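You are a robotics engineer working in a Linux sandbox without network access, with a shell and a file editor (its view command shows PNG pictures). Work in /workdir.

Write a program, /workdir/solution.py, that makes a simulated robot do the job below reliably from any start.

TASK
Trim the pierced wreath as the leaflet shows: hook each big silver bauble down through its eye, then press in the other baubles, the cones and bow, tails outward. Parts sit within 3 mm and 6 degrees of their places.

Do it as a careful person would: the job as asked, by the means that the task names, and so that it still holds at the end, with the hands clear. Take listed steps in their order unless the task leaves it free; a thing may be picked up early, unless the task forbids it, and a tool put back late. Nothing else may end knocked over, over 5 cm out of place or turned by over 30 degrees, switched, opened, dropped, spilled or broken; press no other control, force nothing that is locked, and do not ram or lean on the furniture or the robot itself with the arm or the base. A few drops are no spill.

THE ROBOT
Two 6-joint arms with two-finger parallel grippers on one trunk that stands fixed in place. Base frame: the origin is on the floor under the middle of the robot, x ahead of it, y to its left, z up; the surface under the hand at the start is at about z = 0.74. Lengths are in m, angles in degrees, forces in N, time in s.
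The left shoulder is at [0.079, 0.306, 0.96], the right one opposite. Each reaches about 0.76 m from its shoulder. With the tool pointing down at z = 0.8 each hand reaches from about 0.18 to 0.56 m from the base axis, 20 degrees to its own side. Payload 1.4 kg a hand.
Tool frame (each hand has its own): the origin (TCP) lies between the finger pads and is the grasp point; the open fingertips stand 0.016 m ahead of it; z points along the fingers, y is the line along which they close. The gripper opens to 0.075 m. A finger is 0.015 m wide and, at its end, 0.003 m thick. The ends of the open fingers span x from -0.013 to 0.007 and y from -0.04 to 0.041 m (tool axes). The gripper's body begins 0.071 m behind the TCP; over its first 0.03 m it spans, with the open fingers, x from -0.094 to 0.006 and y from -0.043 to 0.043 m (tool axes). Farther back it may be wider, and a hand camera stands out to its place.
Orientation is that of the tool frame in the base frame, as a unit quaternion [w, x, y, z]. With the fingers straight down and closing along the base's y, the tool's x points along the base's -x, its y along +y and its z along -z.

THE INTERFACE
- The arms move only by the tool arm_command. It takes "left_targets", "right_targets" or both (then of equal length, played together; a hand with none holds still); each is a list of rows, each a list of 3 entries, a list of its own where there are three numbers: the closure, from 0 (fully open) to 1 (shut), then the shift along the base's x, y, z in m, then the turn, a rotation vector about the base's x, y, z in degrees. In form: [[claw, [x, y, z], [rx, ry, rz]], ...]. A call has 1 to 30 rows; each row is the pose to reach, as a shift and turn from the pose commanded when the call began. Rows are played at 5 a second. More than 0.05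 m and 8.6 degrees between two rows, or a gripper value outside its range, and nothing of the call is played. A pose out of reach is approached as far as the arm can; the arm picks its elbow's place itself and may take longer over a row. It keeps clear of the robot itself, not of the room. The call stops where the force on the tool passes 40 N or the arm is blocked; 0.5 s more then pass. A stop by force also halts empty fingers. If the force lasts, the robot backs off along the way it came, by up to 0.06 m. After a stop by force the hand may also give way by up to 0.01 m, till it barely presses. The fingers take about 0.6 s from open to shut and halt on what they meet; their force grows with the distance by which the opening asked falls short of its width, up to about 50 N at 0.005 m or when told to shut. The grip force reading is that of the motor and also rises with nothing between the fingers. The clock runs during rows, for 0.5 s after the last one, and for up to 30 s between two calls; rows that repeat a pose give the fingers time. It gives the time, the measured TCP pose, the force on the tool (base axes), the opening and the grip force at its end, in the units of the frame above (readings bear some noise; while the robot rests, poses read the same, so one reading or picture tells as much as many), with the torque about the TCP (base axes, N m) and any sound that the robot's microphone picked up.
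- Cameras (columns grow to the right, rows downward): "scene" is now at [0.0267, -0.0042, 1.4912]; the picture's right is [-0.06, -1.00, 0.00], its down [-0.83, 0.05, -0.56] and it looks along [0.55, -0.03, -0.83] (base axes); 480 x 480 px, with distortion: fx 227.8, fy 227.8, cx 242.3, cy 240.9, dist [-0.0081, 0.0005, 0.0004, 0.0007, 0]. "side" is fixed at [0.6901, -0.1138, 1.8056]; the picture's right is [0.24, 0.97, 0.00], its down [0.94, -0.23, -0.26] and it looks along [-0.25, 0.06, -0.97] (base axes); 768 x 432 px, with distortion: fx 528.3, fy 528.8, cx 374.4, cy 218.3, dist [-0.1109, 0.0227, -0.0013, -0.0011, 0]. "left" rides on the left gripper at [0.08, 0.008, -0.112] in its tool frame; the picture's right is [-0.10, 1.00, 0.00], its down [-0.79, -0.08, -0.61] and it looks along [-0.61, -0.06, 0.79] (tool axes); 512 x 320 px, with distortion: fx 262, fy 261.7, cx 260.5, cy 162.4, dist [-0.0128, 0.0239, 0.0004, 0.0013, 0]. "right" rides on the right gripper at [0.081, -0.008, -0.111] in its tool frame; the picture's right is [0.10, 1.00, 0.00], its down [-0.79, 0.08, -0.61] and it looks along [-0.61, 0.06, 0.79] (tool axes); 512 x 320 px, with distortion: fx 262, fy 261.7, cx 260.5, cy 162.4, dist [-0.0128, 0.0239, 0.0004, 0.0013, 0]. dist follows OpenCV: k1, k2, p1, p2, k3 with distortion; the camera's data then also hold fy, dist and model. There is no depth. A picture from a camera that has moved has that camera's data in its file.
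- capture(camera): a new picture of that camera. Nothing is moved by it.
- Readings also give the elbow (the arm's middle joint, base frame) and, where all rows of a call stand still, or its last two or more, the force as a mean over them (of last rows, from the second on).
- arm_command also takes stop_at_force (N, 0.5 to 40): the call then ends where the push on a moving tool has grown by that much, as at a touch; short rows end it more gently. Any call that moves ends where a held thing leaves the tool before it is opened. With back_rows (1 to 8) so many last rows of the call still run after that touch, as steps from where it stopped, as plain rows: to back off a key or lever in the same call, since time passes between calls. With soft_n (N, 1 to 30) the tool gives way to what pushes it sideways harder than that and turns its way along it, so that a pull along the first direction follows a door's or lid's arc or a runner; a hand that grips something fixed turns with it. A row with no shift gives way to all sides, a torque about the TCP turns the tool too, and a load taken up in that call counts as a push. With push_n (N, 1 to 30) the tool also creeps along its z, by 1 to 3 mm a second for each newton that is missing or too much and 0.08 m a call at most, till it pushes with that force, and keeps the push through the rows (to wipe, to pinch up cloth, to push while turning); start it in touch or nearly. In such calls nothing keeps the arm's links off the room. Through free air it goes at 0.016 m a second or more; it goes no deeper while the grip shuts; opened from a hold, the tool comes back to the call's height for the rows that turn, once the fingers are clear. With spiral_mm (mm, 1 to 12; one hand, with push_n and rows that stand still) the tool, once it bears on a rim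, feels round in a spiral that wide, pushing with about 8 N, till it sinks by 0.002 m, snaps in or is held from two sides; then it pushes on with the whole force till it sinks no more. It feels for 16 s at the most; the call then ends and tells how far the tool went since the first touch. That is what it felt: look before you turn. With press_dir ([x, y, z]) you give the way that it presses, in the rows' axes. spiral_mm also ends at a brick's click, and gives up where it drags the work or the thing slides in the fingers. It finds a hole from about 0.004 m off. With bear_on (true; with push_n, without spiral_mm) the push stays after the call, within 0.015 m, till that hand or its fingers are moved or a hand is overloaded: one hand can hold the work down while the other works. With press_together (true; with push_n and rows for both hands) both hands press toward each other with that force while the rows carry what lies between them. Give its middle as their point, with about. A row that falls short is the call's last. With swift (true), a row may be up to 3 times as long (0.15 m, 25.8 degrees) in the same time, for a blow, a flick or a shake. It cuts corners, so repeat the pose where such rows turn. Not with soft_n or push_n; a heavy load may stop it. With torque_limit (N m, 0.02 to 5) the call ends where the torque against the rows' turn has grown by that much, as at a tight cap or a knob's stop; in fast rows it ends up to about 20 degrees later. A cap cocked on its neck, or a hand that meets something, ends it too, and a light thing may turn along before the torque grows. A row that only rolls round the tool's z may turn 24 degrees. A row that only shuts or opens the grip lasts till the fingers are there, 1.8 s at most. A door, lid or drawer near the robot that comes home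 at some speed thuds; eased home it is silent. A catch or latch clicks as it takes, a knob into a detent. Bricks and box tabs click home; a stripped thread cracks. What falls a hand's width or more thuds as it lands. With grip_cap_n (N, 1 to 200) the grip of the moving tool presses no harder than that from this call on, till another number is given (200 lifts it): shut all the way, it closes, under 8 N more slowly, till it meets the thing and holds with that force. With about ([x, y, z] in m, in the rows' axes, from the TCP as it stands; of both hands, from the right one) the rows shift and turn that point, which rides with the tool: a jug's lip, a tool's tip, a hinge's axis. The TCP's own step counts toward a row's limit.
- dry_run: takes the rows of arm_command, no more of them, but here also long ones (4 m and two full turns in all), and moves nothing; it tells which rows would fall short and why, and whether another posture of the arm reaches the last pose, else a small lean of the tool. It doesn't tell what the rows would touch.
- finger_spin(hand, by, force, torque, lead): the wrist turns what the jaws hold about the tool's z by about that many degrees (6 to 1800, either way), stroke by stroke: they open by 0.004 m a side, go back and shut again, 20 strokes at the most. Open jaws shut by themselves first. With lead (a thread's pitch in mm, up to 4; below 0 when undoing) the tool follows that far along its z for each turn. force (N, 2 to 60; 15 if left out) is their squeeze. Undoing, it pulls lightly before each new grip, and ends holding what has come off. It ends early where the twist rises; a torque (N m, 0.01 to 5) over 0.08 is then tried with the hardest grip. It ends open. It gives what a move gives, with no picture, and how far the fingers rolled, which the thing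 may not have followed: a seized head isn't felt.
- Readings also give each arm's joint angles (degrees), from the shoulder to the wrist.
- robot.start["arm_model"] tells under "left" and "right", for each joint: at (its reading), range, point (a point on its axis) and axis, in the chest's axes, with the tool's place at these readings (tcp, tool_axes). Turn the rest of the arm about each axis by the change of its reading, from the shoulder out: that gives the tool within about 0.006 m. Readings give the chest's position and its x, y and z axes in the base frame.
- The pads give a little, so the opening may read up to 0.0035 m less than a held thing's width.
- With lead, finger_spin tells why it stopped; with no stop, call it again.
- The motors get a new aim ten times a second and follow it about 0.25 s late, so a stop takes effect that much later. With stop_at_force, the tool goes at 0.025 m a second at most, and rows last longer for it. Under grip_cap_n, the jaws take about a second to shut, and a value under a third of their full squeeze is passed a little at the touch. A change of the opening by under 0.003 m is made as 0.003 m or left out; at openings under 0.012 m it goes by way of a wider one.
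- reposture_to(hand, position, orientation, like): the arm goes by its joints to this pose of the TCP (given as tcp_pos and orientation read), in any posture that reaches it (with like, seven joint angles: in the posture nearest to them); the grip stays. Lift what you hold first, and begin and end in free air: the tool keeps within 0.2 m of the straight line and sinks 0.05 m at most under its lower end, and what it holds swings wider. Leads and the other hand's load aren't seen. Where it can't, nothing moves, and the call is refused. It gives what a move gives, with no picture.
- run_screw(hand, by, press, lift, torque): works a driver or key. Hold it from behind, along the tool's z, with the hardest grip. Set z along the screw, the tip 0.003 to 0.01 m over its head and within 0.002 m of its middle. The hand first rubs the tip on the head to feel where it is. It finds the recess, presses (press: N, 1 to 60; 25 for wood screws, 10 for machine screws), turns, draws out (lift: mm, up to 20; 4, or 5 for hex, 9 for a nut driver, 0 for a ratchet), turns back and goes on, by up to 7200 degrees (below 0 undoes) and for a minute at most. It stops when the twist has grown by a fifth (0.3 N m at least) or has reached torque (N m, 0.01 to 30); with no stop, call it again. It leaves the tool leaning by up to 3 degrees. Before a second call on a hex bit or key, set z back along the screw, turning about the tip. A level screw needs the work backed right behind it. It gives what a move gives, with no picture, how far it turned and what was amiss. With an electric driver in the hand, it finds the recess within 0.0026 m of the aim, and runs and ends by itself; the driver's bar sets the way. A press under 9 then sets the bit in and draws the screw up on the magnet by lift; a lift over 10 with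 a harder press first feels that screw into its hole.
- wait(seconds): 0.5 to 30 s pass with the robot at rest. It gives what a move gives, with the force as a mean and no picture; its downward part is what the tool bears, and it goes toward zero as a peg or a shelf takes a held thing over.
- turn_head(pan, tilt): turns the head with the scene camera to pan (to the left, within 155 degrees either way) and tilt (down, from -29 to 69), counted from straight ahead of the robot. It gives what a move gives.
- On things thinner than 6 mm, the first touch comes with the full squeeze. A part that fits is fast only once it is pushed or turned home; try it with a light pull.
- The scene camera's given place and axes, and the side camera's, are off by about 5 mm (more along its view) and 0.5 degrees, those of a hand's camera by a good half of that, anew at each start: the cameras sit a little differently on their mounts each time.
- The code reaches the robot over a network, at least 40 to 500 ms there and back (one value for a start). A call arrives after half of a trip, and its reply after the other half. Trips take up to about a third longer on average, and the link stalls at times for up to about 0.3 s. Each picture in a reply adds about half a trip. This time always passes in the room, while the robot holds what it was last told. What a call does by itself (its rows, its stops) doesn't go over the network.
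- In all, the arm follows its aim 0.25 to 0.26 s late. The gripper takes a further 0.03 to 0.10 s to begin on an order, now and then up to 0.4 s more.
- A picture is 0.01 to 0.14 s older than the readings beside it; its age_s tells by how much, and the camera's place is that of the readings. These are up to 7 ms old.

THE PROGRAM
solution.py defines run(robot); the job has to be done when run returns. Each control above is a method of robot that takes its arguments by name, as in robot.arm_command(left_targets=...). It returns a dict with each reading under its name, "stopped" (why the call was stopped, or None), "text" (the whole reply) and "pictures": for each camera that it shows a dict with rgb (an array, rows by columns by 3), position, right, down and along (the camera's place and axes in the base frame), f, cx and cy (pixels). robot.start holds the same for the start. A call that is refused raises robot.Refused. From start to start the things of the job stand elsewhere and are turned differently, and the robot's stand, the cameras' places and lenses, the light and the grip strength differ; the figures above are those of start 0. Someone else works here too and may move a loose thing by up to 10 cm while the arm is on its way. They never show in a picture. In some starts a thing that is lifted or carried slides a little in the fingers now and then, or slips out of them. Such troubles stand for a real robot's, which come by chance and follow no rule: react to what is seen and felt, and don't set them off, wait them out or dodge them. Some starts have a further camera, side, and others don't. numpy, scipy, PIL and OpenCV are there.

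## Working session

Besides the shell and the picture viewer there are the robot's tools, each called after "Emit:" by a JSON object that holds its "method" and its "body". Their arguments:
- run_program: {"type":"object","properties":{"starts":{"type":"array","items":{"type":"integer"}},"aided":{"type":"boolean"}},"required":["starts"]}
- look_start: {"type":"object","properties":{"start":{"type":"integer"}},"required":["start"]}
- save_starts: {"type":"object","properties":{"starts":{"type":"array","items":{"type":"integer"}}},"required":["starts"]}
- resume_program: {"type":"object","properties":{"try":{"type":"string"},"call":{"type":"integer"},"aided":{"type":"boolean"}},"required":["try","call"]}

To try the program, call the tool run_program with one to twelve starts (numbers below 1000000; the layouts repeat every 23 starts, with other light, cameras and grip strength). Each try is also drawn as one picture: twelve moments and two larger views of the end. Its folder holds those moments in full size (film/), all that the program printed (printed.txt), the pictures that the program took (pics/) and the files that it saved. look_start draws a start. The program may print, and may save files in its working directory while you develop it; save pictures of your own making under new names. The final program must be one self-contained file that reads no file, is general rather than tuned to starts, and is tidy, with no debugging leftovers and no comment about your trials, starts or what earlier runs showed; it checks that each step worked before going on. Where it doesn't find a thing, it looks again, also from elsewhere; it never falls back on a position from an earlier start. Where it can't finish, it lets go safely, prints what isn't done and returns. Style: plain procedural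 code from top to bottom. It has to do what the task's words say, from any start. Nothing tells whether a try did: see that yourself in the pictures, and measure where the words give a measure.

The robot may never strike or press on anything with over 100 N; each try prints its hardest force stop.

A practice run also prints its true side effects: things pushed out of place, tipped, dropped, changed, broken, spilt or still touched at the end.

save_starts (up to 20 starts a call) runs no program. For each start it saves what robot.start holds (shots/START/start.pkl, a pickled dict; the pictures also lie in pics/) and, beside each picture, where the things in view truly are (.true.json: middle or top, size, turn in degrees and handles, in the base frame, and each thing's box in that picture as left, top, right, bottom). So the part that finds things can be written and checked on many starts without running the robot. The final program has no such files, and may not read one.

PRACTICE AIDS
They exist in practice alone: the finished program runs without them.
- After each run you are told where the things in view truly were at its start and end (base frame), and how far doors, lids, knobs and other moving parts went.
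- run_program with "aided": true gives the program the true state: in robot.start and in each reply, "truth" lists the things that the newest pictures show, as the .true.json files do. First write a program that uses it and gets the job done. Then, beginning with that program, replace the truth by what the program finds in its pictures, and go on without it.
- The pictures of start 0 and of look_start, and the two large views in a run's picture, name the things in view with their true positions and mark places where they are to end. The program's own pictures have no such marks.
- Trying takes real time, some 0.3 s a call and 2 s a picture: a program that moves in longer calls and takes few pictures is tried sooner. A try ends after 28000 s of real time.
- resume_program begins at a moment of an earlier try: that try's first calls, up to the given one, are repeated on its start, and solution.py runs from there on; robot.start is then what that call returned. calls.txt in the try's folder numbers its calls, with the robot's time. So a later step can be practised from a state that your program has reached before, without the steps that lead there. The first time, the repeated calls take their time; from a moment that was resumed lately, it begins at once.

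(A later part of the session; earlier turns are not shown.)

```bash
cd /workdir && wc -l src/*.py && cat src/a_base.py
```

```text
  444 src/a_base.py
  403 src/b_wreath.py
   71 src/c_room.py
   96 src/d_shapes.py
  231 src/e_fit.py
  167 src/f_find.py
  117 src/g_hands.py
  224 src/h_plan.py
  195 src/i_carry.py
   19 src/j_job.py
 1967 total
"""Trim the pierced wreath as the leaflet shows.

The arms are first calibrated against the wreath's own hole pattern. Every part is then found
by fitting its shape to the edges in the hand cameras' pictures, carried to its place (set down
and taken anew on the way where one grip cannot do it), pressed home and checked.
Lengths are in metres, angles in radians and poses are 4x4 matrices in the base frame.
"""
import itertools
from functools import partial
from types import SimpleNamespace as Record

import cv2
import numpy as np
from scipy.spatial.transform import Rotation

MM, DEG = 0.001, np.pi / 180
UP = np.array([0.0, 0.0, 1.0])
TABLE = 0.74
random = np.random.default_rng(0)
world = Record(robot=None, arms={}, wreath=None, boxes={}, parts=[], heard="",
               floor=TABLE + 0.08)


class Trouble(Exception):
    """A step did not work out and has to be planned anew."""


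# ---------------------------------------------------------------- poses

def pose(position=(0, 0, 0), rotation=np.eye(3)):
    position, rotation = np.asarray(position, float), np.asarray(rotation, float)
    T = np.zeros(np.broadcast_shapes(position.shape[:-1], rotation.shape[:-2]) + (4, 4))
    T[..., :3, :3], T[..., :3, 3], T[..., 3, 3] = rotation, position, 1
    return T


def turn(axis, angle):
    """A turn about the x, y or z axis (0, 1, 2)."""
    i, j = (axis + 1) % 3, (axis + 2) % 3
    T = np.zeros(np.shape(angle) + (4, 4)) + np.eye(4)
    T[..., i, i] = T[..., j, j] = np.cos(angle)
    T[..., j, i], T[..., i, j] = np.sin(angle), -np.sin(angle)
    return T


def rotation(vector):
    vector = np.array(vector, float)
    return Rotation.from_rotvec(vector.reshape(-1, 3)).as_matrix().reshape(vector.shape + (3,))


def inverse(T):
    R = np.swapaxes(T[..., :3, :3], -1, -2)
    return pose(-(R @ T[..., :3, 3:])[..., 0], R)


def nudged(T, step):
    """T shifted by step[:3] and turned about its own origin by step[3:], in the outer axes."""
    step = np.asarray(step, float)
    return pose(T[..., :3, 3] + step[..., :3], rotation(step[..., 3:]) @ T[..., :3, :3])


def difference(A, B):
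    """The step that nudges B to A."""
    R = A[..., :3, :3] @ np.swapaxes(B[..., :3, :3], -1, -2)
    spin = Rotation.from_matrix(R.reshape(-1, 3, 3)).as_rotvec().reshape(R.shape[:-1])
    return np.concatenate([A[..., :3, 3] - B[..., :3, 3], spin], -1)


def shifted(T, shift):
    return pose(shift) @ T


def carry(T, points):
    return points @ np.swapaxes(T[..., :3, :3], -1, -2) + T[..., None, :3, 3]


def norm(v):
    return np.sqrt((v * v).sum(-1))


def unit(v):
    return v / (norm(v)[..., None] + 1e-12)


def heading(v):
    return np.arctan2(v[..., 1], v[..., 0])


def polar(radius, angle, z=0.0):
    return np.stack(np.broadcast_arrays(radius * np.cos(angle), radius * np.sin(angle), z), -1)


# ---------------------------------------------------------------- the arms' geometry

LINKS = pose([[0, 0, 0], [0.02, 0, 0], [0, 0, 0.264], [0.245, 0, 0.06], [0, 0, -0.074], [0, 0, 0]])
AXES = (2, 1, 1, 1, 0, 2)
ZEROS = np.array([0, 0, -90, -90, 0, 0]) * DEG
FLANGE = turn(1, np.pi) @ pose([0.044, 0, 0.1663])
LIMITS = np.array([[-130, -80, 29, -87, -87, -117], [130, 115, 172, 87, 87, 117]]) * DEG
MASSES = np.array([0, 1.47, 0.98, 0.47, 0.4, 0.75])
MASS_CENTRES = np.array([[0, 0, 0], [0, 0, 0.13], [0.125, 0, 0.05], [0, 0, -0.055], [0, 0, 0], [-0.02, 0, -0.07]])
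STIFFNESS = np.array([80, 80, 80, 10, 10, 10.0])
MOUNTS = {"left": pose([0.0801, 0.0077, -0.111], rotation(np.array([-28.5, -31.47, 91.7]) * DEG)),
          "right": pose([0.0801, -0.0077, -0.1114], rotation(np.array([-30.6, -27.75, 81.1]) * DEG))}
OPENING = 0.075
BACKLASH, UNLOADED = 0.14 * DEG, np.array([1, 0, 0, 0, 1, 1], bool)

# What the readings miss: joint zeros, sag under load, backlash, the arm's foot, the camera's mount.
ERROR_MEAN = np.r_[np.zeros(6), np.full(3, 0.3 * DEG), -0.2 * DEG, np.full(5, -0.07 * DEG), np.zeros(4), -0.7 * DEG,
                   np.zeros(7)]
ERROR_SPREAD = np.r_[np.array([1, 1, 1, 3, 3, 3]) * DEG, np.full(3, 0.2 * DEG), np.full(6, 0.07 * DEG),
                     np.array([6, 5, 4]) * MM, np.array([0.4, 0.5, 0.01]) * DEG, np.full(3, 2 * MM),
                     np.full(3, 0.3 * DEG)]


def chain(arm, q):
    """The frames of the six links."""
    T, frames = pose(arm.shoulder), []
    for j in range(6):
        T = T @ LINKS[j] @ turn(AXES[j], q[..., j] + ZEROS[j])
        frames.append(T)
    return np.stack(frames, -3)


def forward(arm, q):
    return chain(arm, q)[..., 5, :, :] @ FLANGE


def backward(arm, T):
    """The joint angles of a tool pose, NaN where it is out of reach."""
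    T = T @ inverse(FLANGE)
    wrist = T[..., :3, 3] - arm.shoulder
    swing = heading(wrist)
    M = turn(2, -swing) @ T
    pitch = np.arctan2(M[..., 0, 2], M[..., 2, 2])
    out = norm(wrist[..., :2]) - 0.02 + 0.074 * np.sin(pitch)
    up = wrist[..., 2] + 0.074 * np.cos(pitch)
    upper, fore = 0.264, np.hypot(0.245, 0.06)
    cosine = (out ** 2 + up ** 2 - upper ** 2 - fore ** 2) / (2 * upper * fore)
    bend = np.arccos(np.where(np.abs(cosine) < 1, cosine, np.nan))
    shoulder = np.arctan2(out, up) - np.arctan2(fore * np.sin(bend), upper + fore * cosine)
    elbow = bend + np.arctan2(0.06, 0.245)
    return np.stack([swing, shoulder, elbow, pitch + np.pi - shoulder - elbow,
                     np.arcsin(np.clip(-M[..., 1, 2], -1, 1)), np.arctan2(M[..., 1, 0], M[..., 1, 1])], -1)


def joint_axes(frames):
    return np.stack([frames[..., j, :3, AXES[j]] for j in range(6)], -2)


def jacobian(arm, q, point):
    frames = chain(arm, q)
    axes = joint_axes(frames)
    columns = np.concatenate([np.cross(axes, point[..., None, :] - frames[..., :3, 3]), axes], -1)
    return np.swapaxes(columns, -1, -2)


def weight_torque(arm, q):
    frames = chain(arm, q)
    centres = carry(frames, MASS_CENTRES[:, None])[..., 0, :]
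    moment = np.cumsum((MASSES[:, None] * centres)[..., ::-1, :], -2)[..., ::-1, :]
    moment = moment - np.cumsum(MASSES[::-1])[::-1, None] * frames[..., :3, 3]
    return (np.cross(moment, -9.81 * UP) * joint_axes(frames)).sum(-1)


def joint_error(arm, q, lean, errors):
    sag = np.zeros(np.broadcast_shapes(q.shape, errors.shape[:-1] + (6,)))
    sag[..., 1:4] = errors[..., 6:9] * weight_torque(arm, q)[..., 1:4] / [6, 5, 1]
    return errors[..., :6] + sag + errors[..., 9:15] * lean


def foot_error(arm, errors):
    step = errors[..., 15:21] + errors[..., 3:4] * [0.22, 0, 0, 0, 0, 0]
    return nudged(pose(arm.shoulder), step) @ pose(-arm.shoulder)


def true_tool(arm, q, lean=0.0, errors=None):
    """Where the tool truly is at the joint readings q; lean is the side on which the backlash lies."""
    errors = arm.errors if errors is None else errors
    return foot_error(arm, errors) @ forward(arm, q + joint_error(arm, q, lean, errors))


def mount(arm, errors=None):
    return nudged(MOUNTS[arm.name], (arm.errors if errors is None else errors)[..., 21:])


def joints_for(arm, T, lean=0.0):
    """The joint readings at which the tool truly is at T."""
    q = backward(arm, inverse(foot_error(arm, arm.errors)) @ T)
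    return q - joint_error(arm, q, lean, arm.errors)


def joint_room(q):
    """The least distance to a joint's limit; negative where q cannot be reached."""
    return np.nan_to_num(np.minimum(q - LIMITS[0], LIMITS[1] - q).min(-1), nan=-1.0)


# ---------------------------------------------------------------- keeping clear of things

FINGER_Z = np.array([-60, -51, -48, -42, -31, -20, -10, -2, 4, 9, 13, 16]) * MM
FINGER_FRONT = np.array([-96, -96, -80, -65, -50, -40, -30, -22.5, -17, -12.5, -9.5, -7]) * MM
FINGER_THICKNESS = np.array([23, 23, 21, 19, 14.5, 10.5, 7, 5.3, 4.3, 3.6, 3, 2.6]) * MM
FINGER_BACK = 7.5 * MM
FINGER_POINTS = np.array([[x, y, z, max(0, -z) / 15]
                          for z, front, thickness in zip(FINGER_Z, FINGER_FRONT, FINGER_THICKNESS)
                          for x in np.linspace(front, FINGER_BACK, 4 if z > 0 else 6) for y in (0, thickness)])
BODY_POINTS = np.array([[x, y, -70, 15] for x in np.linspace(-87, -3, 6) for y in np.linspace(-33, 33, 5)]
                       + [[-44, 0, z, 36] for z in (-110, -140, -170)] + [[x, 0, -125, 12] for x in (5, 25, 45, 65)]
                       + [[86, y, -120, 20] for y in (-8, 8)]) * MM
LINK_POINTS = [(2, [0, 0, 0], 0.055), (2, [0.07, 0, 0.055], 0.05), (2, [0.16, 0, 0.06], 0.045),
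               (3, [0, 0, 0], 0.05), (3, [0.035, 0, -0.074], 0.04), (3, [0.065, 0, -0.074], 0.04)]
TRUNK = (pose([0.05, 0, 0.835]), np.array([0.127, 0.44, 0.03]))
MAST = (pose([-0.03, 0, 1.2]), np.array([0.09, 0.09, 0.4]))
WREATH_TOP = 0.7692


def hand_spheres(gap):
    """The gripper at an opening as spheres (x, y, z, radius) in the tool frame."""
    shut = np.vstack([FINGER_POINTS, FINGER_POINTS * [1, -1, 1, 1], BODY_POINTS])
    sides = np.repeat([0.5, -0.5, 0], [len(FINGER_POINTS), len(FINGER_POINTS), len(BODY_POINTS)])
    return shut + np.multiply.outer(gap, sides[:, None] * [0, 1, 0, 0])


def placed(T, spheres):
    centres = carry(T, spheres[..., :3])
    return np.concatenate([centres, np.broadcast_to(spheres[..., 3:], centres.shape[:-1] + (1,))], -1)


def arm_spheres(arm, q, gap, load=None):
    frames, tool = chain(arm, q), true_tool(arm, q)
    links = [placed(frames[..., j, :, :], np.array([[*centre, radius]])) for j, centre, radius in LINK_POINTS]
    held = [] if load is None else [placed(tool, load)]
    return np.concatenate(links + [placed(tool, hand_spheres(gap))] + held, -2)


def part_spheres(but=None):
    """The spheres of each part that is not in a hand."""
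    return [placed(part.pose, part.shape.spheres) for part in world.parts if part is not but and not part.holder]


def distance_to_spheres(points, spheres):
    squares = (points ** 2).sum(1)[:, None] + (spheres[:, :3] ** 2).sum(1) - 2 * points @ spheres[:, :3].T
    return (np.sqrt(np.abs(squares)) - spheres[:, 3]).min(1)


def distance_to_box(points, box):
    outside = np.abs((points - box[0][:3, 3]) @ box[0][:3, :3]) - box[1]
    return norm(np.maximum(outside, 0)) + np.minimum(outside.max(-1), 0)


def distance_to_wreath(points):
    radius = norm(points[..., :2] - world.wreath[:2, 3])
    side, above = np.abs(radius - 0.1135) - 0.04, points[..., 2] - WREATH_TOP + 0.014
    return np.hypot(np.maximum(side, 0), np.maximum(above, 0)) - 0.014


def distance_to_room(points, parts, far=0.03):
    """How far points are from the fixed things, the wreath and the spheres of the given parts, up to far."""
    distance, columns = np.full(len(points), far), np.ascontiguousarray(points.T)
    things = [(T[:3, 3], np.abs(T[:3, :3]) @ half, partial(distance_to_box, box=(T, half)))
              for T, half in (TRUNK, MAST, *world.boxes.values())]
    things += [(spheres[0, :3], (np.abs(spheres[:, :3] - spheres[0, :3]) + spheres[:, 3:]).max(0),
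                partial(distance_to_spheres, spheres=spheres)) for spheres in parts]
    if world.wreath is not None:
        things.append((world.wreath[:3, 3], np.array([0.17, 0.17, 0.001]) + UP * 0.015, distance_to_wreath))
    for centre, half, measure in things:
        near = np.flatnonzero(np.abs(columns[1] - centre[1]) < half[1] + far)
        for axis in (2, 0):
            near = near[np.abs(columns[axis, near] - centre[axis]) < half[axis] + far]
        if len(near):
            distance[near] = np.minimum(distance[near], measure(points[near]))
    return distance


def distance_to_arm(points, arm):
    body = arm_spheres(arm, arm.q, arm.gap, load_spheres(arm))
    return distance_to_spheres(points, body[(body[:, 3] > 0.005) | (np.arange(len(body)) % 5 == 0)] + [0, 0, 0, 0.025])


def clearance(spheres, but=None, arm=None):
    """How far each set of spheres keeps from the table, the room and, for an arm's spheres, the other arm."""
    points = spheres[..., :3].reshape(-1, 3)
    distance = np.minimum(points[:, 2] - world.floor, distance_to_room(points, part_spheres(but), 0.1))
    if arm is not None:
        distance = np.minimum(distance, distance_to_arm(points, other_arm(arm)))
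    return (distance.reshape(spheres.shape[:-1]) - spheres[..., 3]).min(-1)


def load_spheres(arm):
    held = [placed(part.in_hand, part.shape.spheres) for part in world.parts if part.holder is arm]
    return held[0] if held else None


def room_at(arm, q):
    return clearance(arm_spheres(arm, q, arm.gap, load_spheres(arm)), arm=arm)


# ---------------------------------------------------------------- moving

def take_readings(reply):
    """Joint angles from the joint and tool readings together, which is finer than either."""
    for arm in world.arms.values():
        side = np.sign(arm.shoulder[1])
        read = np.array(reply[arm.name + "_joint angles"]) * DEG
        q = np.array([-side * read[0], read[1], read[3], read[4], side * (read[5] - np.pi / 2), side * read[6]])
        w, x, y, z = reply[arm.name + "_orientation"]
        tool = pose(reply[arm.name + "_tcp_pos"], Rotation.from_quat([x, y, z, w]).as_matrix())
        weights = np.repeat([1 / (0.1 * MM), 1 / (0.05 * DEG)], 3)
        A = np.vstack([jacobian(arm, q, tool[:3, 3]) * weights[:, None], np.eye(6) / (0.04 * DEG)])
        misfit = np.r_[difference(tool, forward(arm, q)) * weights, np.zeros(6)]
        q = q + np.linalg.lstsq(A, misfit, rcond=None)[0]
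        if arm.q is None:
            arm.q = arm.aim = q
        pushed = (arm.aim - q - arm.lag_bias) / (friction_lag(arm, q, 1) - arm.lag_bias)
        arm.q, arm.lean = q, np.clip(np.where(UNLOADED, arm.lean + (q - arm.q) / BACKLASH, pushed), -1, 1)
        arm.gap, arm.grip_force = reply[arm.name + "_finger_gap"], reply[arm.name + "_grasp_force"]
        arm.force = np.array(reply[arm.name + "_wrist_force"])
    world.heard += " " + str(reply.get("heard", ""))


def friction_lag(arm, q, way):
    """How far the aim has to lead each joint for it to slide in the given way (+1 or -1)."""
    load = np.abs(weight_torque(arm, q))
    band = ([0.2, 0.55, 0.35, 0.45, 0.6, 0.6] + load * [0, 0.1, 0.1, 0.25, 0.2, 0]) * DEG
    return arm.lag_bias + way * band * arm.lag_scale


def tool_of(arm):
    return true_tool(arm, arm.q, arm.lean)


def play(arm, aims, **options):
    """Send joint aims as rows; the arm's aim is taken up anew where the call is cut short."""
    aims = np.clip(aims, LIMITS[0] - 2 * DEG, LIMITS[1] + 2 * DEG)
    for first in range(0, len(aims), 30):
        steps = difference(forward(arm, aims[first:first + 30]), forward(arm, arm.aim))
        rows = [[arm.claw, step[:3].tolist(), (step[3:] / DEG).tolist()] for step in steps]
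        reply = world.robot.arm_command(**{arm.name + "_targets": rows}, **options)
        before = arm.aim, arm.q, tool_of(arm)  #D
        arm.aim = aims[first:first + 30][-1]
        take_readings(reply)
        if getattr(world, "verbose", 0): print("      n", world.robot.n, "daim", (arm.aim - before[0]) / DEG, "dq", (arm.q - before[1]) / DEG, "lag", (arm.aim - arm.q) / DEG, "d", (tool_of(arm) - before[2])[:3, 3] * 1e3)  #D
        short = [key for key in reply if "out of reach" in key]
        if reply["stopped"] or short:
            arm.aim = arm.q.copy()
            raise Trouble(f"the {arm.name} arm stopped: {reply['stopped'] or reply[short[0]]}")


def ramp(arm, start, end, pace=1.0):
    """Evenly spaced joint angles from start to end, each within a row's reach of the one before."""
    steps = np.diff(forward(arm, np.linspace(start, end, 9)), axis=0)
    length = max(norm(steps[:, :3, 3]).max() / 0.04, norm(steps[:, :3, :3].reshape(-1, 9)).max() / (10 * DEG))
    return list(np.linspace(start, end, int(8 * length / pace) + 2)[1:])


def follow(arm, waypoints):
    """Pass through joint waypoints, leading each joint by its friction."""
    aims, q = [arm.aim], arm.q
    for goal in waypoints:
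        way = np.sign(goal - q) * (np.abs(goal - q) > 0.1 * DEG)
        aims += ramp(arm, aims[-1], goal + friction_lag(arm, goal, way))
        arm.way, slid, q = way, np.abs(goal - q) > 2 * DEG, goal
    play(arm, aims[1:] + aims[-1:] * 2)
    for _ in range(2):
        if (np.abs(arm.aim - arm.q - arm.lag_bias) > friction_lag(arm, arm.q, 1.3) - arm.lag_bias + 0.3 * DEG).any():
            play(arm, aims[-1:] * 2)
    arm.lean, arm.leads = np.where(slid & UNLOADED, arm.way, arm.lean), np.zeros((3, 6))
    miss = np.clip(arm.aim - arm.q - friction_lag(arm, arm.q, arm.way), -0.5 * DEG, 0.5 * DEG) * slid
    arm.lag_bias = arm.lag_bias + 0.1 * miss * ~UNLOADED
    arm.lag_scale = np.clip(arm.lag_scale + 0.1 * miss * arm.way / DEG, 0.5, 1.8)


def route(arm, goal):
    """Waypoints on which the arm and what it holds keep clear of everything."""
    if joint_room(goal) < 0:
        raise Trouble(f"the {arm.name} arm does not reach")

    def length(a, b):
        return norm((b - a) * [1.5, 1.5, 1, 0.6, 0.6, 0.4])

    def free(i, j):
        if (i, j) not in checked:
            path = np.linspace(nodes[i], nodes[j], int(length(nodes[i], nodes[j]) / (2.5 * DEG)) + 3)
            wanted = np.minimum(np.minimum(ends[0] + length(arm.q, path) * 0.03, ends[1] + length(goal, path) * 0.03),
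                                0.025)
            checked[i, j] = (room_at(arm, path) > wanted - 0.002).all()
        return checked[i, j]

    nodes, checked = [arm.q, goal], {}
    ends = np.minimum(room_at(arm, np.array(nodes)), 0.015)
    if free(0, 1):
        return [goal]
    for q in (arm.q, goal, (arm.q + goal) / 2):
        tool = true_tool(arm, q)
        nodes += [joints_for(arm, shifted(tool, rise * way)) for rise in (0.05, 0.11) for way in (UP, -tool[:3, 2])]
        nodes += [q - [0, lift * DEG, 0, 0, 0, 0] for lift in (12, 30)]
        nodes.append(np.r_[q[0], arm.park[1:4], 0, q[5]])
    usable = [i for i in range(2, len(nodes)) if joint_room(nodes[i]) > 0]
    paths = [(0, *via, 1) for count in (1, 2) for via in itertools.permutations(usable, count)]
    paths.sort(key=lambda path: sum(length(nodes[i], nodes[j]) + 0.05 for i, j in zip(path, path[1:])))
    for path in paths:
        if all(free(i, j) for i, j in zip(path, path[1:])):
            return [nodes[i] for i in path[1:]]
    raise Trouble(f"no free way for the {arm.name} arm")


def travel(arm, goal):
    follow(arm, route(arm, goal))


def set_fingers(arm, gap, **options):
    arm.claw = float(np.clip(1 - gap / OPENING, 0, 1))
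    play(arm, [arm.aim] * 4, **options)


def other_arm(arm):
    return world.arms["left" if arm.name == "right" else "right"]


def is_parked(arm):
    return np.abs(arm.q - arm.park).max() < 5 * DEG


def park(arm):
    if not is_parked(arm):
        travel(arm, arm.park)


def make_way(arm, goal):
    """Park the other arm if it is near the way of this one."""
    spheres = arm_spheres(arm, np.linspace(arm.q, goal, 8), arm.gap).reshape(-1, 4)
    if (distance_to_arm(spheres[:, :3], other_arm(arm)) - spheres[:, 3]).min() < 0.02:
        park(other_arm(arm))


def start_arms():
    for name, side in (("left", 1), ("right", -1)):
        world.arms[name] = Record(name=name, shoulder=np.array([0.06, 0.3 * side, 0.96]), errors=ERROR_MEAN.copy(),
                                  park=np.array([55 * side, -12, 100, 75, 0, 0]) * DEG, claw=0.0, q=None,
                                  way=np.zeros(6), lean=np.zeros(6), leads=np.zeros((3, 6)),
                                  lag_bias=np.zeros(6), lag_scale=np.ones(6), gains=np.ones(3, np.float32))
    take_readings(world.robot.start)
    for arm in world.arms.values():
        make_view(world.robot.start["pictures"][arm.name], arm)
```

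```bash
cd /workdir && cat src/h_plan.py src/i_carry.py src/j_job.py
```

```text
# ---------------------------------------------------------------- planning grips

TIP, TIP_HALF = 16 * MM, 7.2 * MM
PLAY, RELEASE = 4.5 * MM, 2 * MM
APPROACH = 0.045
# How high each part's origin lies over the wreath's top when it is home, and how it lies on the table.
SEATS = {"silver": [0, 0, 22.2], "hook": [9, 0, 16], "red": [0, 0, 20.3], "gold": [0, 0, 20.3], "cone": [0, 0, 15],
         "bow": [8, 0, 9]}
LYING = {"silver": [], "hook": [turn(0, 90 * DEG), turn(0, -90 * DEG)], "red": [turn(1, 58 * DEG)],
         "gold": [turn(1, 58 * DEG)], "cone": [turn(1, 90 * DEG)], "bow": [turn(1, 26 * DEG)]}
HOOK_HEADING = 120 * DEG
# Heights over its seat at which a part may be let go, to be pressed home afterwards, and what that costs.
LIFTS = {"hook": [(7 * MM, 0.3), (13 * MM, 0.6)], "cone": [(9 * MM, 0.5)]}


def seat(kind, angle, spin):
    """The pose of a part that is home in the place at an angle of the wreath, turned by spin."""
    return world.wreath @ pose(polar(HOLE_CIRCLE, angle * DEG)) @ turn(2, spin) @ pose(np.array(SEATS[kind]) * MM)


def goals(place):
    """The poses in which a part may end in its place."""
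    kind, angle = PLACES[place]
    if kind == "silver":
        spins = heading(polar(1, PLACES[place + 3][1] * DEG) - polar(1, angle * DEG))
    else:
        spins = {"hook": HOOK_HEADING, "bow": angle * DEG}.get(kind, np.arange(24) * 15 * DEG)
    return seat(kind, angle, np.atleast_1d(spins))


def pinches(frames, width, depth, up=None, cost=0.0):
    """Grips that close along the y axes of frames, with the fingertips reaching by depth past their origins."""
    count = len(frames)
    G = frames @ turn(1, random.uniform(-np.pi, np.pi, count)) @ turn(2, np.pi * random.integers(2, size=count))
    rise = np.tile(-UP, (count, 1)) if up is None else np.array(up) @ G[:, :3, :3]
    rise = rise * -np.sign(rise[:, 2:])
    along = -TIP_HALF * np.clip(rise[:, 0] / 0.42, -1, 1)
    height = random.uniform(*depth, count) * MM - along * rise[:, 0] - TIP_HALF * np.abs(rise[:, 0])
    height -= (width / 2 + PLAY + 3 * MM) * np.abs(rise[:, 1])
    G = G @ pose(-(np.c_[along, np.zeros(count), np.full(count, TIP)] + rise * height[:, None]))
    return G, np.full(count, width), np.full(count, cost)


def sample_grips(shape):
    """Tool poses in a part's frame at which the fingers meet only what they are to hold, their widths and costs."""
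    def at(count, centre, spins, other=None):
        centres = random.uniform(centre, centre if other is None else other, (count, 3))
        return pose(centres * MM) @ turn(2, random.uniform(*spins, count) * DEG)

    any_way, along, across = (-180, 180), (0, 0), (90, 90)
    if shape.radius:
        sets = [pinches(pose(np.zeros(3), Rotation.random(2500, random).as_matrix()), 2 * shape.radius, (6, 11))]
    elif shape.kind == "cone":
        sets = [pinches(at(2500, [0, 0, 0], any_way), 0.0265, (6, 10)),
                pinches(at(800, [0, 0, -25], any_way), 0.0042, (3, 4), cost=0.5)]
    elif shape.kind == "hook":
        flat = [0, 1, 0]
        sets = [pinches(at(700, [0, 0, -6], across), 0.0194, (3.6, 3.6), flat),
                pinches(at(500, [0, 0, 0], along, [4, 0, 2]), 0.0079, (4, 6)),
                pinches(at(400, [-2, 0, 0], along, [2, 0, 0]) @ turn(0, 90 * DEG), 0.0123, (0.5, 3), flat, 0.7),
                pinches(at(700, [-9, 0, -24], (55, 125), [-9, 0, -32]), 0.0014, (3.6, 3.6), flat, 1)]
    else:
        sets = [pinches(at(500, [-8, 0, 0], across), 0.0195, (2, 4), UP)]
    G, widths, costs = (np.concatenate(column) for column in zip(*sets))
    fine = np.ones(len(G), bool)
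    for gap, room in ((0, -1.5 * MM), (2 * PLAY, 0)):
        hand = placed(G, hand_spheres(widths + gap))
        distance = distance_to_spheres(hand[..., :3].reshape(-1, 3), shape.spheres).reshape(len(G), -1)
        fine &= (distance - hand[..., 3]).min(1) > room
    return Record(poses=G[fine], widths=widths[fine], costs=costs[fine])


def support(points):
    """The height of the board or the table under each point, and how far the point is within that top's edge."""
    corners = np.array(list(itertools.product((-1, 1), (-1, 1), (0,))))
    things = [carry(world.boxes[name][0], corners * world.boxes[name][1]) for name in BOARDS]
    things += [part.pose[:3, 3] for part in world.parts if not part.holder]
    things.append(carry(world.wreath, polar(0.16, np.arange(12) * 30 * DEG)))
    hull = cv2.convexHull(np.vstack(things)[:, :2].astype(np.float32))
    heights = np.full(len(points), TABLE)
    within = np.array([cv2.pointPolygonTest(hull, (float(x), float(y)), True) for x, y in points[:, :2]])
    for name in BOARDS:
        local = carry(inverse(world.boxes[name][0]), points)[:, :2]
        inside = (BOARDS[name][1] - np.abs(local)).min(1)
        hollow = norm(local[:, None] - DIMPLES).min(1) - BORES["silver"] if name == "left" else 1
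        heights[inside > 0], within[inside > 0] = BOARD_TOP, np.minimum(inside, hollow)[inside > 0]
    return heights, within


def stations(part):
    """Poses in which a part can be set down to be taken anew: in a free place of the wreath, or lying."""
    kind, shape = part.kind, part.shape
    taken = np.array([other.pose[:3, 3] for other in world.parts if other is not part]).reshape(-1, 3)
    hosts = {"silver": ["silver"], "hook": ["cone", "bow"], "bow": ["cone", "bow"], "cone": ["cone", "bow"]}.get(kind, [])
    poses = [seat(kind, angle, (np.arange(24) + random.uniform()) * 15 * DEG) for host, angle in PLACES if host in hosts
             and (norm(taken - carry(world.wreath, polar(HOLE_CIRCLE, angle * DEG)[None])) > 0.03).all()]
    if kind == "silver" and not part.holder:
        poses.append(pose(part.pose[:3, 3]) @ turn(2, np.arange(24) * 15 * DEG))
    for lying in LYING[kind]:
        count = 6000
        spins = turn(2, random.uniform(-np.pi, np.pi, count) * (kind in ("red", "gold", "cone")))
        T = turn(2, random.uniform(-np.pi, np.pi, count)) @ lying @ spins
        T[:, :2, 3] = world.wreath[:2, 3] + random.uniform([-0.25, -0.48], [0.2, 0.4], (count, 2))
        heights, within = support(T[:, :3, 3])
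        ends = support(carry(T, shape.marks[:1])[:, 0])
        T[:, 2, 3] = heights - (carry(lying, shape.spheres[:, :3])[:, 2] - shape.spheres[:, 3]).min()
        T = T[(within > 0.004 + shape.core * (heights > TABLE)) & (ends[0] == heights) & (ends[1] > 0)]
        poses.append(T[room_of(placed(shifted(T, 0.015 * UP), shape.spheres), part, 0.02) > 0.0145][:500 // len(LYING[kind])])
    return np.concatenate(poses + [np.zeros((0, 4, 4))])


def room_of(spheres, part, far):
    """How far each set of spheres keeps from everything but the table and the given part, up to about far."""
    distance = distance_to_room(spheres[..., :3].reshape(-1, 3), part_spheres(part), far + spheres[..., 3].max(initial=0))
    return (distance.reshape(spheres.shape[:-1]) - spheres[..., 3]).min(-1)


def strain(q):
    """The cost of working at the joint angles q: endless at the joints' limits."""
    room = joint_room(q)
    return np.where(room > 2 * DEG, np.maximum(1 - room / (14 * DEG), 0) ** 2, np.inf)


def hand_room(hand, part, fingers, low):
    """How much room sets of the hand's spheres have; fingertips that reach low down may touch what the part lies on."""
    tips, body = hand[:, fingers] + np.multiply.outer(low, [0, 0, 0.006, 0])[:, None], hand[:, ~fingers] + [0, 0, 0, 0.004]
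    return np.min([np.minimum((spheres[..., 2] - spheres[..., 3]).min(1) - TABLE, room_of(spheres, part, 0.006))
                   for spheres in (tips, body)], 0)


def lies_low(part, rests):
    return (part.kind == "hook") & (np.abs(rests[..., 2, 1]) > 0.9)


def crowding(arm, part, rests, grips, widths, play):
    """The further cost of grips for what the hand comes near, there and on its way in and out."""
    T, room, effort = rests @ grips, np.full(len(grips), 0.006), np.zeros(len(grips))
    for out, up in ((0, 0), (0.008, 0), (APPROACH, 0), (0.018, 0), (0.03, 0), (0, 0.02), (0, 0.045)):
        live = np.flatnonzero((room > 0.5 * MM) & np.isfinite(effort))
        if not len(live):
            break
        poses = shifted(T[live], up * UP + out * way_out(T[live]))
        effort[live] = np.maximum(effort[live], strain(joints_for(arm, poses)))
        hand = placed(poses, hand_spheres(widths[live] + 2 * play[live] * (not up)))
        room[live] = np.minimum(room[live], hand_room(hand, part, hand_spheres(0)[:, 2] > -0.04, lies_low(part, rests[live])))
        if out:
            own = placed(inverse(rests[live]), hand)
            distance = distance_to_spheres(own[..., :3].reshape(-1, 3), part.shape.spheres).reshape(len(live), -1)
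            room[live] *= (distance - own[..., 3]).min(1) > -0.5 * MM
    return np.where(room > 0.5 * MM, 2 * (1 - room / 0.006) ** 2 + 0.5 * effort, np.inf)


HAND_CORNERS = np.vstack([BODY_POINTS[[0, 4, 25, 29, -2, -1]], np.array([[-96, 20, -51, 3], [-96, -20, -51, 3],
                                                                         [-30, 0, -10, 0]]) * MM])


def reachable(part, rests, grips):
    """The arms, rests and grips that go together by a quick check, and the cost of each such set."""
    corners = placed(grips.poses, HAND_CORNERS)
    heights = np.einsum("ri,gci->rgc", rests[:, 2, :3], corners[..., :3]) + rests[:, 2, 3, None, None] - corners[..., 3]
    r, g = np.nonzero((heights.min(2) > TABLE) & (rests[:, 2, :3] @ grips.poses[:, :3, 2].T < -0.4))
    tools = rests[r] @ grips.poses[g]
    costs = np.array([strain(backward(arm, tools) - arm.errors[:6]) for arm in world.arms.values()])
    some = np.flatnonzero(np.isfinite(costs).any(0))
    room = hand_room(placed(tools[some], HAND_CORNERS), part, HAND_CORNERS[:, 2] > -0.04, lies_low(part, rests[r[some]]))
    costs[:, some[room < 0.5 * MM]] = np.inf
    a, e = np.nonzero(np.isfinite(costs))
    return a, r[e], g[e], costs[a, e] + 1 + 0.6 * (1 + tools[e, 2, 2]) + grips.costs[g[e]] + random.uniform(0, 0.05, len(e))


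def plan(part, place):
    """The cheapest chain of grips and resting poses that takes a part to its place.

    Resting poses and grips are the nodes of a graph; an edge joins them where an arm can take or put the part so.
    Only the edges of the most promising chains are checked for room. Gives the first grip and where it leads.
    """
    arms, ends, grips = list(world.arms.values()), goals(place), sample_grips(part.shape)
    rests = np.concatenate([ends, stations(part), part.pose[None]])
    if part.holder:
        rests = rests[:-1]
        grips.poses[0], grips.widths[0] = inverse(part.in_hand), part.width
    edges = reachable(part, rests, grips)
    takes = [np.r_[column[edges[1] >= len(ends)]] for column in edges]
    sets = [(*takes, np.full(len(takes[0]), -1.0)), (*edges, np.zeros(len(edges[0])))]
    for lift, toll in LIFTS.get(part.kind, ()):
        upright = np.flatnonzero(rests[:len(rests) - 1, 2, 2] > 0.9)
        a, r, g, costs = reachable(part, shifted(rests[upright], lift * UP), grips)
        sets.append((a, upright[r], g, costs + toll * (1 + (upright[r] < len(ends))), np.full(len(a), lift)))
    a, r, g, costs, lifts = (np.concatenate(column) for column in zip(*sets))
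    nodes, count = len(rests) + a * len(grips.poses) + g, len(rests) + 2 * len(grips.poses)
    start = len(rests) + (part.holder is arms[1]) * len(grips.poses) if part.holder else len(rests) - 1
    tails, heads = np.where(lifts < 0, r, nodes), np.where(lifts < 0, nodes, r)
    checked, outer = np.zeros(len(costs), bool), (tails == start) | (heads < len(ends))
    for rounds in range(120):
        behind, ahead = distances(tails, heads, costs, count, [start]), distances(heads, tails, costs, count, range(len(ends)))
        through = behind[tails] + costs + ahead[heads]
        if ahead[start] > 100:
            break
        best = np.flatnonzero(through < ahead[start] + 1e-6)
        if checked[best].all():
            grip = start if part.holder else heads[best[tails[best] == start][0]]
            e = best[tails[best] == grip][0]
            print("  plan cost %.2f" % ahead[start], "rounds", rounds, "edges", len(costs), "legs", [("LR"[a[k]], round(grips.widths[g[k]] * 1e3), round(np.arccos(-(rests[r[k]] @ grips.poses[g[k]])[2, 2]) / DEG), round(lifts[k] * 1e3), round(costs[k], 1)) for k in best[np.argsort(behind[tails[best]])]])  #D
            return Record(arm=arms[a[e]], grip=grips.poses[g[e]], width=grips.widths[g[e]], rest=rests[r[e]], lift=lifts[e],
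                          home=r[e] < len(ends), cost=ahead[start])
        batch = np.argsort(np.where(checked, np.inf, through - 0.7 * outer - 100 * (through < ahead[start] + 1e-6)))[:100]
        for i, arm in enumerate(arms):
            if len(own := batch[(a[batch] == i) & ~checked[batch]]):
                costs[own] += crowding(arm, part, shifted(rests[r[own]], np.maximum(lifts[own, None], 0) * UP),
                                       grips.poses[g[own]], grips.widths[g[own]], np.where(lifts[own] < 0, PLAY, RELEASE))
        checked[batch] = True
    print("  no plan", rounds, "at start", np.isfinite(costs[tails == start]).sum(), (tails == start).sum(), "at goal", np.isfinite(costs[heads < len(ends)]).sum(), (heads < len(ends)).sum(), "grips", len(grips.poses), "edges", len(costs))  #D
    return None


def distances(tails, heads, costs, count, sources):
    """The cost of the cheapest way from the sources to each node of a graph, in eight steps at most."""
    distance = np.full(count, np.inf)
    distance[list(sources)] = 0
    for _ in range(8):
        np.minimum.at(distance, heads, distance[tails] + costs)
    return distance


# ---------------------------------------------------------------- taking and putting

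GRIP_FORCE = 35


def take(part, leg):
    """Grip a part as planned and lift it."""
    arm = leg.arm
    goal = part.pose @ leg.grip
    hover = joints_for(arm, shifted(goal, APPROACH * way_out(goal)))
    make_way(arm, hover)
    set_fingers(arm, leg.width + 2 * PLAY)
    travel(arm, hover)
    view = look(arm)
    fit = fit_part(part, [view], part.pose, spring([1.2 * MM, 1.2 * MM, 0.4 * MM], 0.7 * DEG), (6, 4, 3, 2))
    print("  before the grip", difference(fit.pose, part.pose) * np.repeat([1e3, 1 / DEG], 3), fit.met, fit.expected)  #D
    if fit.met.sum() < 0.35 * fit.expected.sum():
        raise Trouble(f"the {part.kind} part has moved")
    part.pose = settled(part.shape, fit.pose)
    goal = part.pose @ leg.grip
    ready = short_of(arm, goal, PINCH, 0.022 * way_out(goal))
    glide(arm, ready, PINCH, 0.008)
    steer(arm, ready, PINCH, 1.5 * MM, 5 * MM)
    low = (placed(goal, hand_spheres(leg.width))[:, 2].min() - support(part.pose[None, :3, 3])[0][0]) < 2 * MM
    near = on_arc(arm, goal, PINCH, 2.5 * MM) if low else goal
    glide(arm, near)
    steer(arm, near, PINCH, MM, 2 * MM)
    if low:
        sink(arm, goal, PINCH)
    dev_show(arm, "at grip %s" % (miss_at(arm, goal, PINCH) * np.repeat([1e3, 1 / DEG], 3)))  #D
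    set_fingers(arm, 0, grip_cap_n=GRIP_FORCE)
    off = difference(inverse(tool_of(arm)) @ part.pose, inverse(leg.grip))
    part.holder, part.width, part.place = arm, leg.width, None
    part.in_hand = nudged(inverse(leg.grip), off * [1, 0, not low, 0, 1, 0])
    dev_show(arm, "closed on %.1f" % (leg.width * 1e3))  #D
    check_grip(part)
    glide(arm, shifted(tool_of(arm), 0.04 * UP), PINCH, 0.007)
    check_grip(part)


def check_grip(part):
    arm = part.holder
    if not max(part.width - 0.006, 0.0015) < arm.gap < part.width + 0.004:
        part.pose, part.holder = tool_of(arm) @ part.in_hand, None
        raise Trouble(f"the {part.kind} part is not in the hand as it should be")


def register(view):
    """Set a view's pose right by the wreath in it; gives the correction, or None if the wreath is not made out."""
    camera, _, share = fit_wreath(view, inverse(world.wreath) @ view.pose, (5, 3, 2, 2), (0.4 * MM, 0.06 * DEG))
    correction = world.wreath @ camera @ inverse(view.pose)
    print("  register", view.arm.name, "%.2f" % share, difference(inverse(correction) @ world.wreath, world.wreath) * np.repeat([1e3, 1 / DEG], 3))  #D
    if share < 0.45:
        return None
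    view.pose = world.wreath @ camera
    return correction


def watch(part):
    """A picture of a held part from the other hand, across the sight of the holder's own camera."""
    holder, arm = part.holder, other_arm(part.holder)
    T = tool_of(holder) @ part.in_hand
    marks = carry(T, np.linspace(part.shape.marks[0], [0, 0, 0], 5))
    q, cameras = standpoints(arm, marks[1], 0.16, 0.42, 68 * DEG)
    sights, own = unit(marks[1] - cameras[:, :3, 3]), unit(marks[1] - holder.view.pose[:3, 3])
    merit = 4 * norm(np.cross(sights, own)) + 2 * norm(sights[:, :2]) - norm(marks[1] - cameras[:, :3, 3]) / 0.07
    best = safe_ones(arm, q, merit, 100)
    hand = placed(tool_of(holder), hand_spheres(holder.gap) + [0, 0, 0, 0.004])
    covers = np.vstack([hand, placed(T, part.shape.spheres[part.shape.spheres[:, 3] > 0.01])] + part_spheres())
    shown = [in_sight(eye, marks[:3], covers).mean() + 0.5 * in_sight(eye, marks[3:], hand).mean() for eye in cameras[best, :3, 3]]
    return look_from_best(arm, q[best], merit[best] + 6 * np.array(shown))


def measure_in_hand(part, on_wreath):
    """See from both hands how a part sits in the fingers; gives the correction from the arm's frame to the wreath's."""
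    arm, correction = part.holder, np.eye(4)
    views = [look(arm)]
    if on_wreath and (correction := register(views[0])) is None:
        raise Trouble("the wreath has moved")
    try:
        views.append(watch(part))
        if not on_wreath or register(views[1]) is None:
            views[1].pose = correction @ views[1].pose
    except Trouble as trouble:
        print(trouble)
    tool = correction @ tool_of(arm)
    T, R = tool @ part.in_hand, np.kron(np.eye(2), tool[:3, :3])
    free = 8 * DEG if part.kind in ("red", "gold") else 2 * DEG
    fit = fit_part(part, views, T, R @ spring([1.5 * MM, 0.4 * MM, 1.5 * MM], [free, 5 * DEG, free]) @ R.T)
    print("  in hand", difference(inverse(tool) @ fit.pose, part.in_hand) * np.repeat([1e3, 1 / DEG], 3), fit.met, fit.expected, dev_truth(part))  #D
    telling = part.shape.importance == 1
    if fit.met[telling].sum() < 0.5 * fit.expected[telling].sum() or share_met(fit) < 0.45:
        part.pose = fit.pose
        other = fit_any_way(part, views, fit.pose[:3, 3])
        print("  any way", difference(inverse(tool) @ other.pose, part.in_hand) * np.repeat([1e3, 1 / DEG], 3), other.met, other.expected)  #D
        if other.met @ part.shape.importance > fit.met @ part.shape.importance + 10:
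            fit = other
    part.in_hand, part.views = inverse(tool) @ fit.pose, views
    dev_mark("hand", part, fit.pose)  #D
    return correction


def depth_of(part, rest):
    """How far a part at rest reaches into the wreath."""
    spheres = placed(rest, part.shape.spheres)
    over_wreath = abs(norm(rest[:2, 3] - world.wreath[:2, 3]) - HOLE_CIRCLE) < 0.025
    return max(WREATH_TOP - (spheres[:, 2] - spheres[:, 3]).min(), 0) * over_wreath


def spun_to_suit(part, rest):
    """A resting pose of a round part, spun about its axis so that the hand turns least."""
    if part.kind in ("red", "gold", "cone"):
        R = rest[:3, :3].T @ (tool_of(part.holder) @ part.in_hand)[:3, :3]
        return rest @ turn(2, np.arctan2(R[1, 0] - R[0, 1], R[0, 0] + R[1, 1]))
    return rest


def lower(part, rest, correction):
    """Bring a held part down to its rest; tells whether it went in."""
    arm, depth = part.holder, depth_of(part, rest)
    goal = inverse(correction) @ rest @ inverse(part.in_hand)
    tip = carry(part.in_hand, part.shape.marks[:1] * (part.kind != "silver"))[0]
    loose = part.kind == "silver" or not depth
    mouth = goal if loose else shifted(goal, (depth - MM) * UP)
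    above = on_arc(arm, mouth, tip, 4.5 * MM)
    ready = short_of(arm, above, tip, 0.008 * UP)
    glide(arm, ready, tip)
    steer(arm, ready, tip, 1.5 * MM, 4 * MM)
    glide(arm, above, tip)
    steer(arm, above, tip)
    dev_show(arm, "above %s" % (miss_at(arm, above, tip) * np.repeat([1e3, 1 / DEG], 3)))  #D
    stays = sink(arm, shifted(mouth, -3 * MM * UP * (not loose)), tip)
    dev_show(arm, "sunk %s stays %.1f" % (miss_at(arm, mouth, tip) * np.repeat([1e3, 1 / DEG], 3), stays * 1e3))  #D
    if loose:
        bear(arm, -3 * UP * (depth > 0), tip)
        dev_show(arm, "bears %s" % (miss_at(arm, goal, tip) * np.repeat([1e3, 1 / DEG], 3)))  #D
        return -miss_at(arm, goal, tip)[2] < 3 * MM
    for force in (2, 4, 7):
        if stays < 1.5 * MM:
            glide(arm, shifted(tool_of(arm), miss_at(arm, goal, tip)[2] * UP), tip, 0.003)
        bear(arm, -force * UP, tip)
        dev_show(arm, "bears %.1f %s" % (force, miss_at(arm, goal, tip) * np.repeat([1e3, 1 / DEG], 3)))  #D
        stays = -miss_at(arm, mouth, tip)[2] + 3 * MM
        if -miss_at(arm, goal, tip)[2] < 0.45 * depth:
            return True
    return False


def press(arm, point):
    """Press down harder and harder till something snaps home."""
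    for force in (8, 14, 20, 26, 32):
        if "snap" not in world.heard:
            bear(arm, -force * UP, point)
            dev_show(arm, "press %d" % force)  #D
    relax(arm)
    return "snap" in world.heard


def let_go(part):
    arm = part.holder
    relax(arm)
    part.pose, part.holder = tool_of(arm) @ part.in_hand, None
    set_fingers(arm, arm.gap + 2 * RELEASE + 0.002)
    start = tool_of(arm)
    glide(arm, short_of(arm, start, PINCH, 0.022 * way_out(start)))
    glide(arm, shifted(start, APPROACH * way_out(start)), PINCH, 0.008)


def put(part, leg, place):
    """Carry a held part to its next rest and leave it there; tells whether it is home."""
    arm = part.holder
    for _ in range(4):
        depth = depth_of(part, leg.rest)
        hover = joints_for(arm, shifted(leg.rest, (depth + 0.016) * UP) @ inverse(part.in_hand))
        make_way(arm, hover)
        travel(arm, hover)
        check_grip(part)
        before = part.in_hand
        correction = measure_in_hand(part, depth > 0)
        leg.rest = spun_to_suit(part, leg.rest)
        if norm(difference(inverse(correction) @ leg.rest, tool_of(arm) @ part.in_hand)[3:]) < 5 * DEG:
            break
        leg = plan(part, place) or leg
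    world.heard = ""
    if not lower(part, leg.rest, correction):
        relax(arm)
        glide(arm, shifted(tool_of(arm), 0.016 * UP))
        raise Trouble(f"the {part.kind} part does not go in")
    home = leg.home and (part.kind == "silver" or press(arm, carry(part.in_hand, part.shape.marks[:1])[0]))
    print("  left at", difference(correction @ tool_of(arm) @ part.in_hand, leg.rest) * np.repeat([1e3, 1 / DEG], 3))  #D
    let_go(part)
    part.pose = leg.rest
    return home


# ---------------------------------------------------------------- the job

def set_up():
    """Calibrate the arms and find everything on the table."""
    start_arms()
    for attempts_left in range(3, -1, -1):
        try:
            for arm in world.arms.values():
                park(arm)
            find_leaflet(glance_at_wreath())
            calibrate()
            break
        except Trouble as trouble:
            print(trouble)
            if not attempts_left:
                raise
    search_table(world.arms.values())
```

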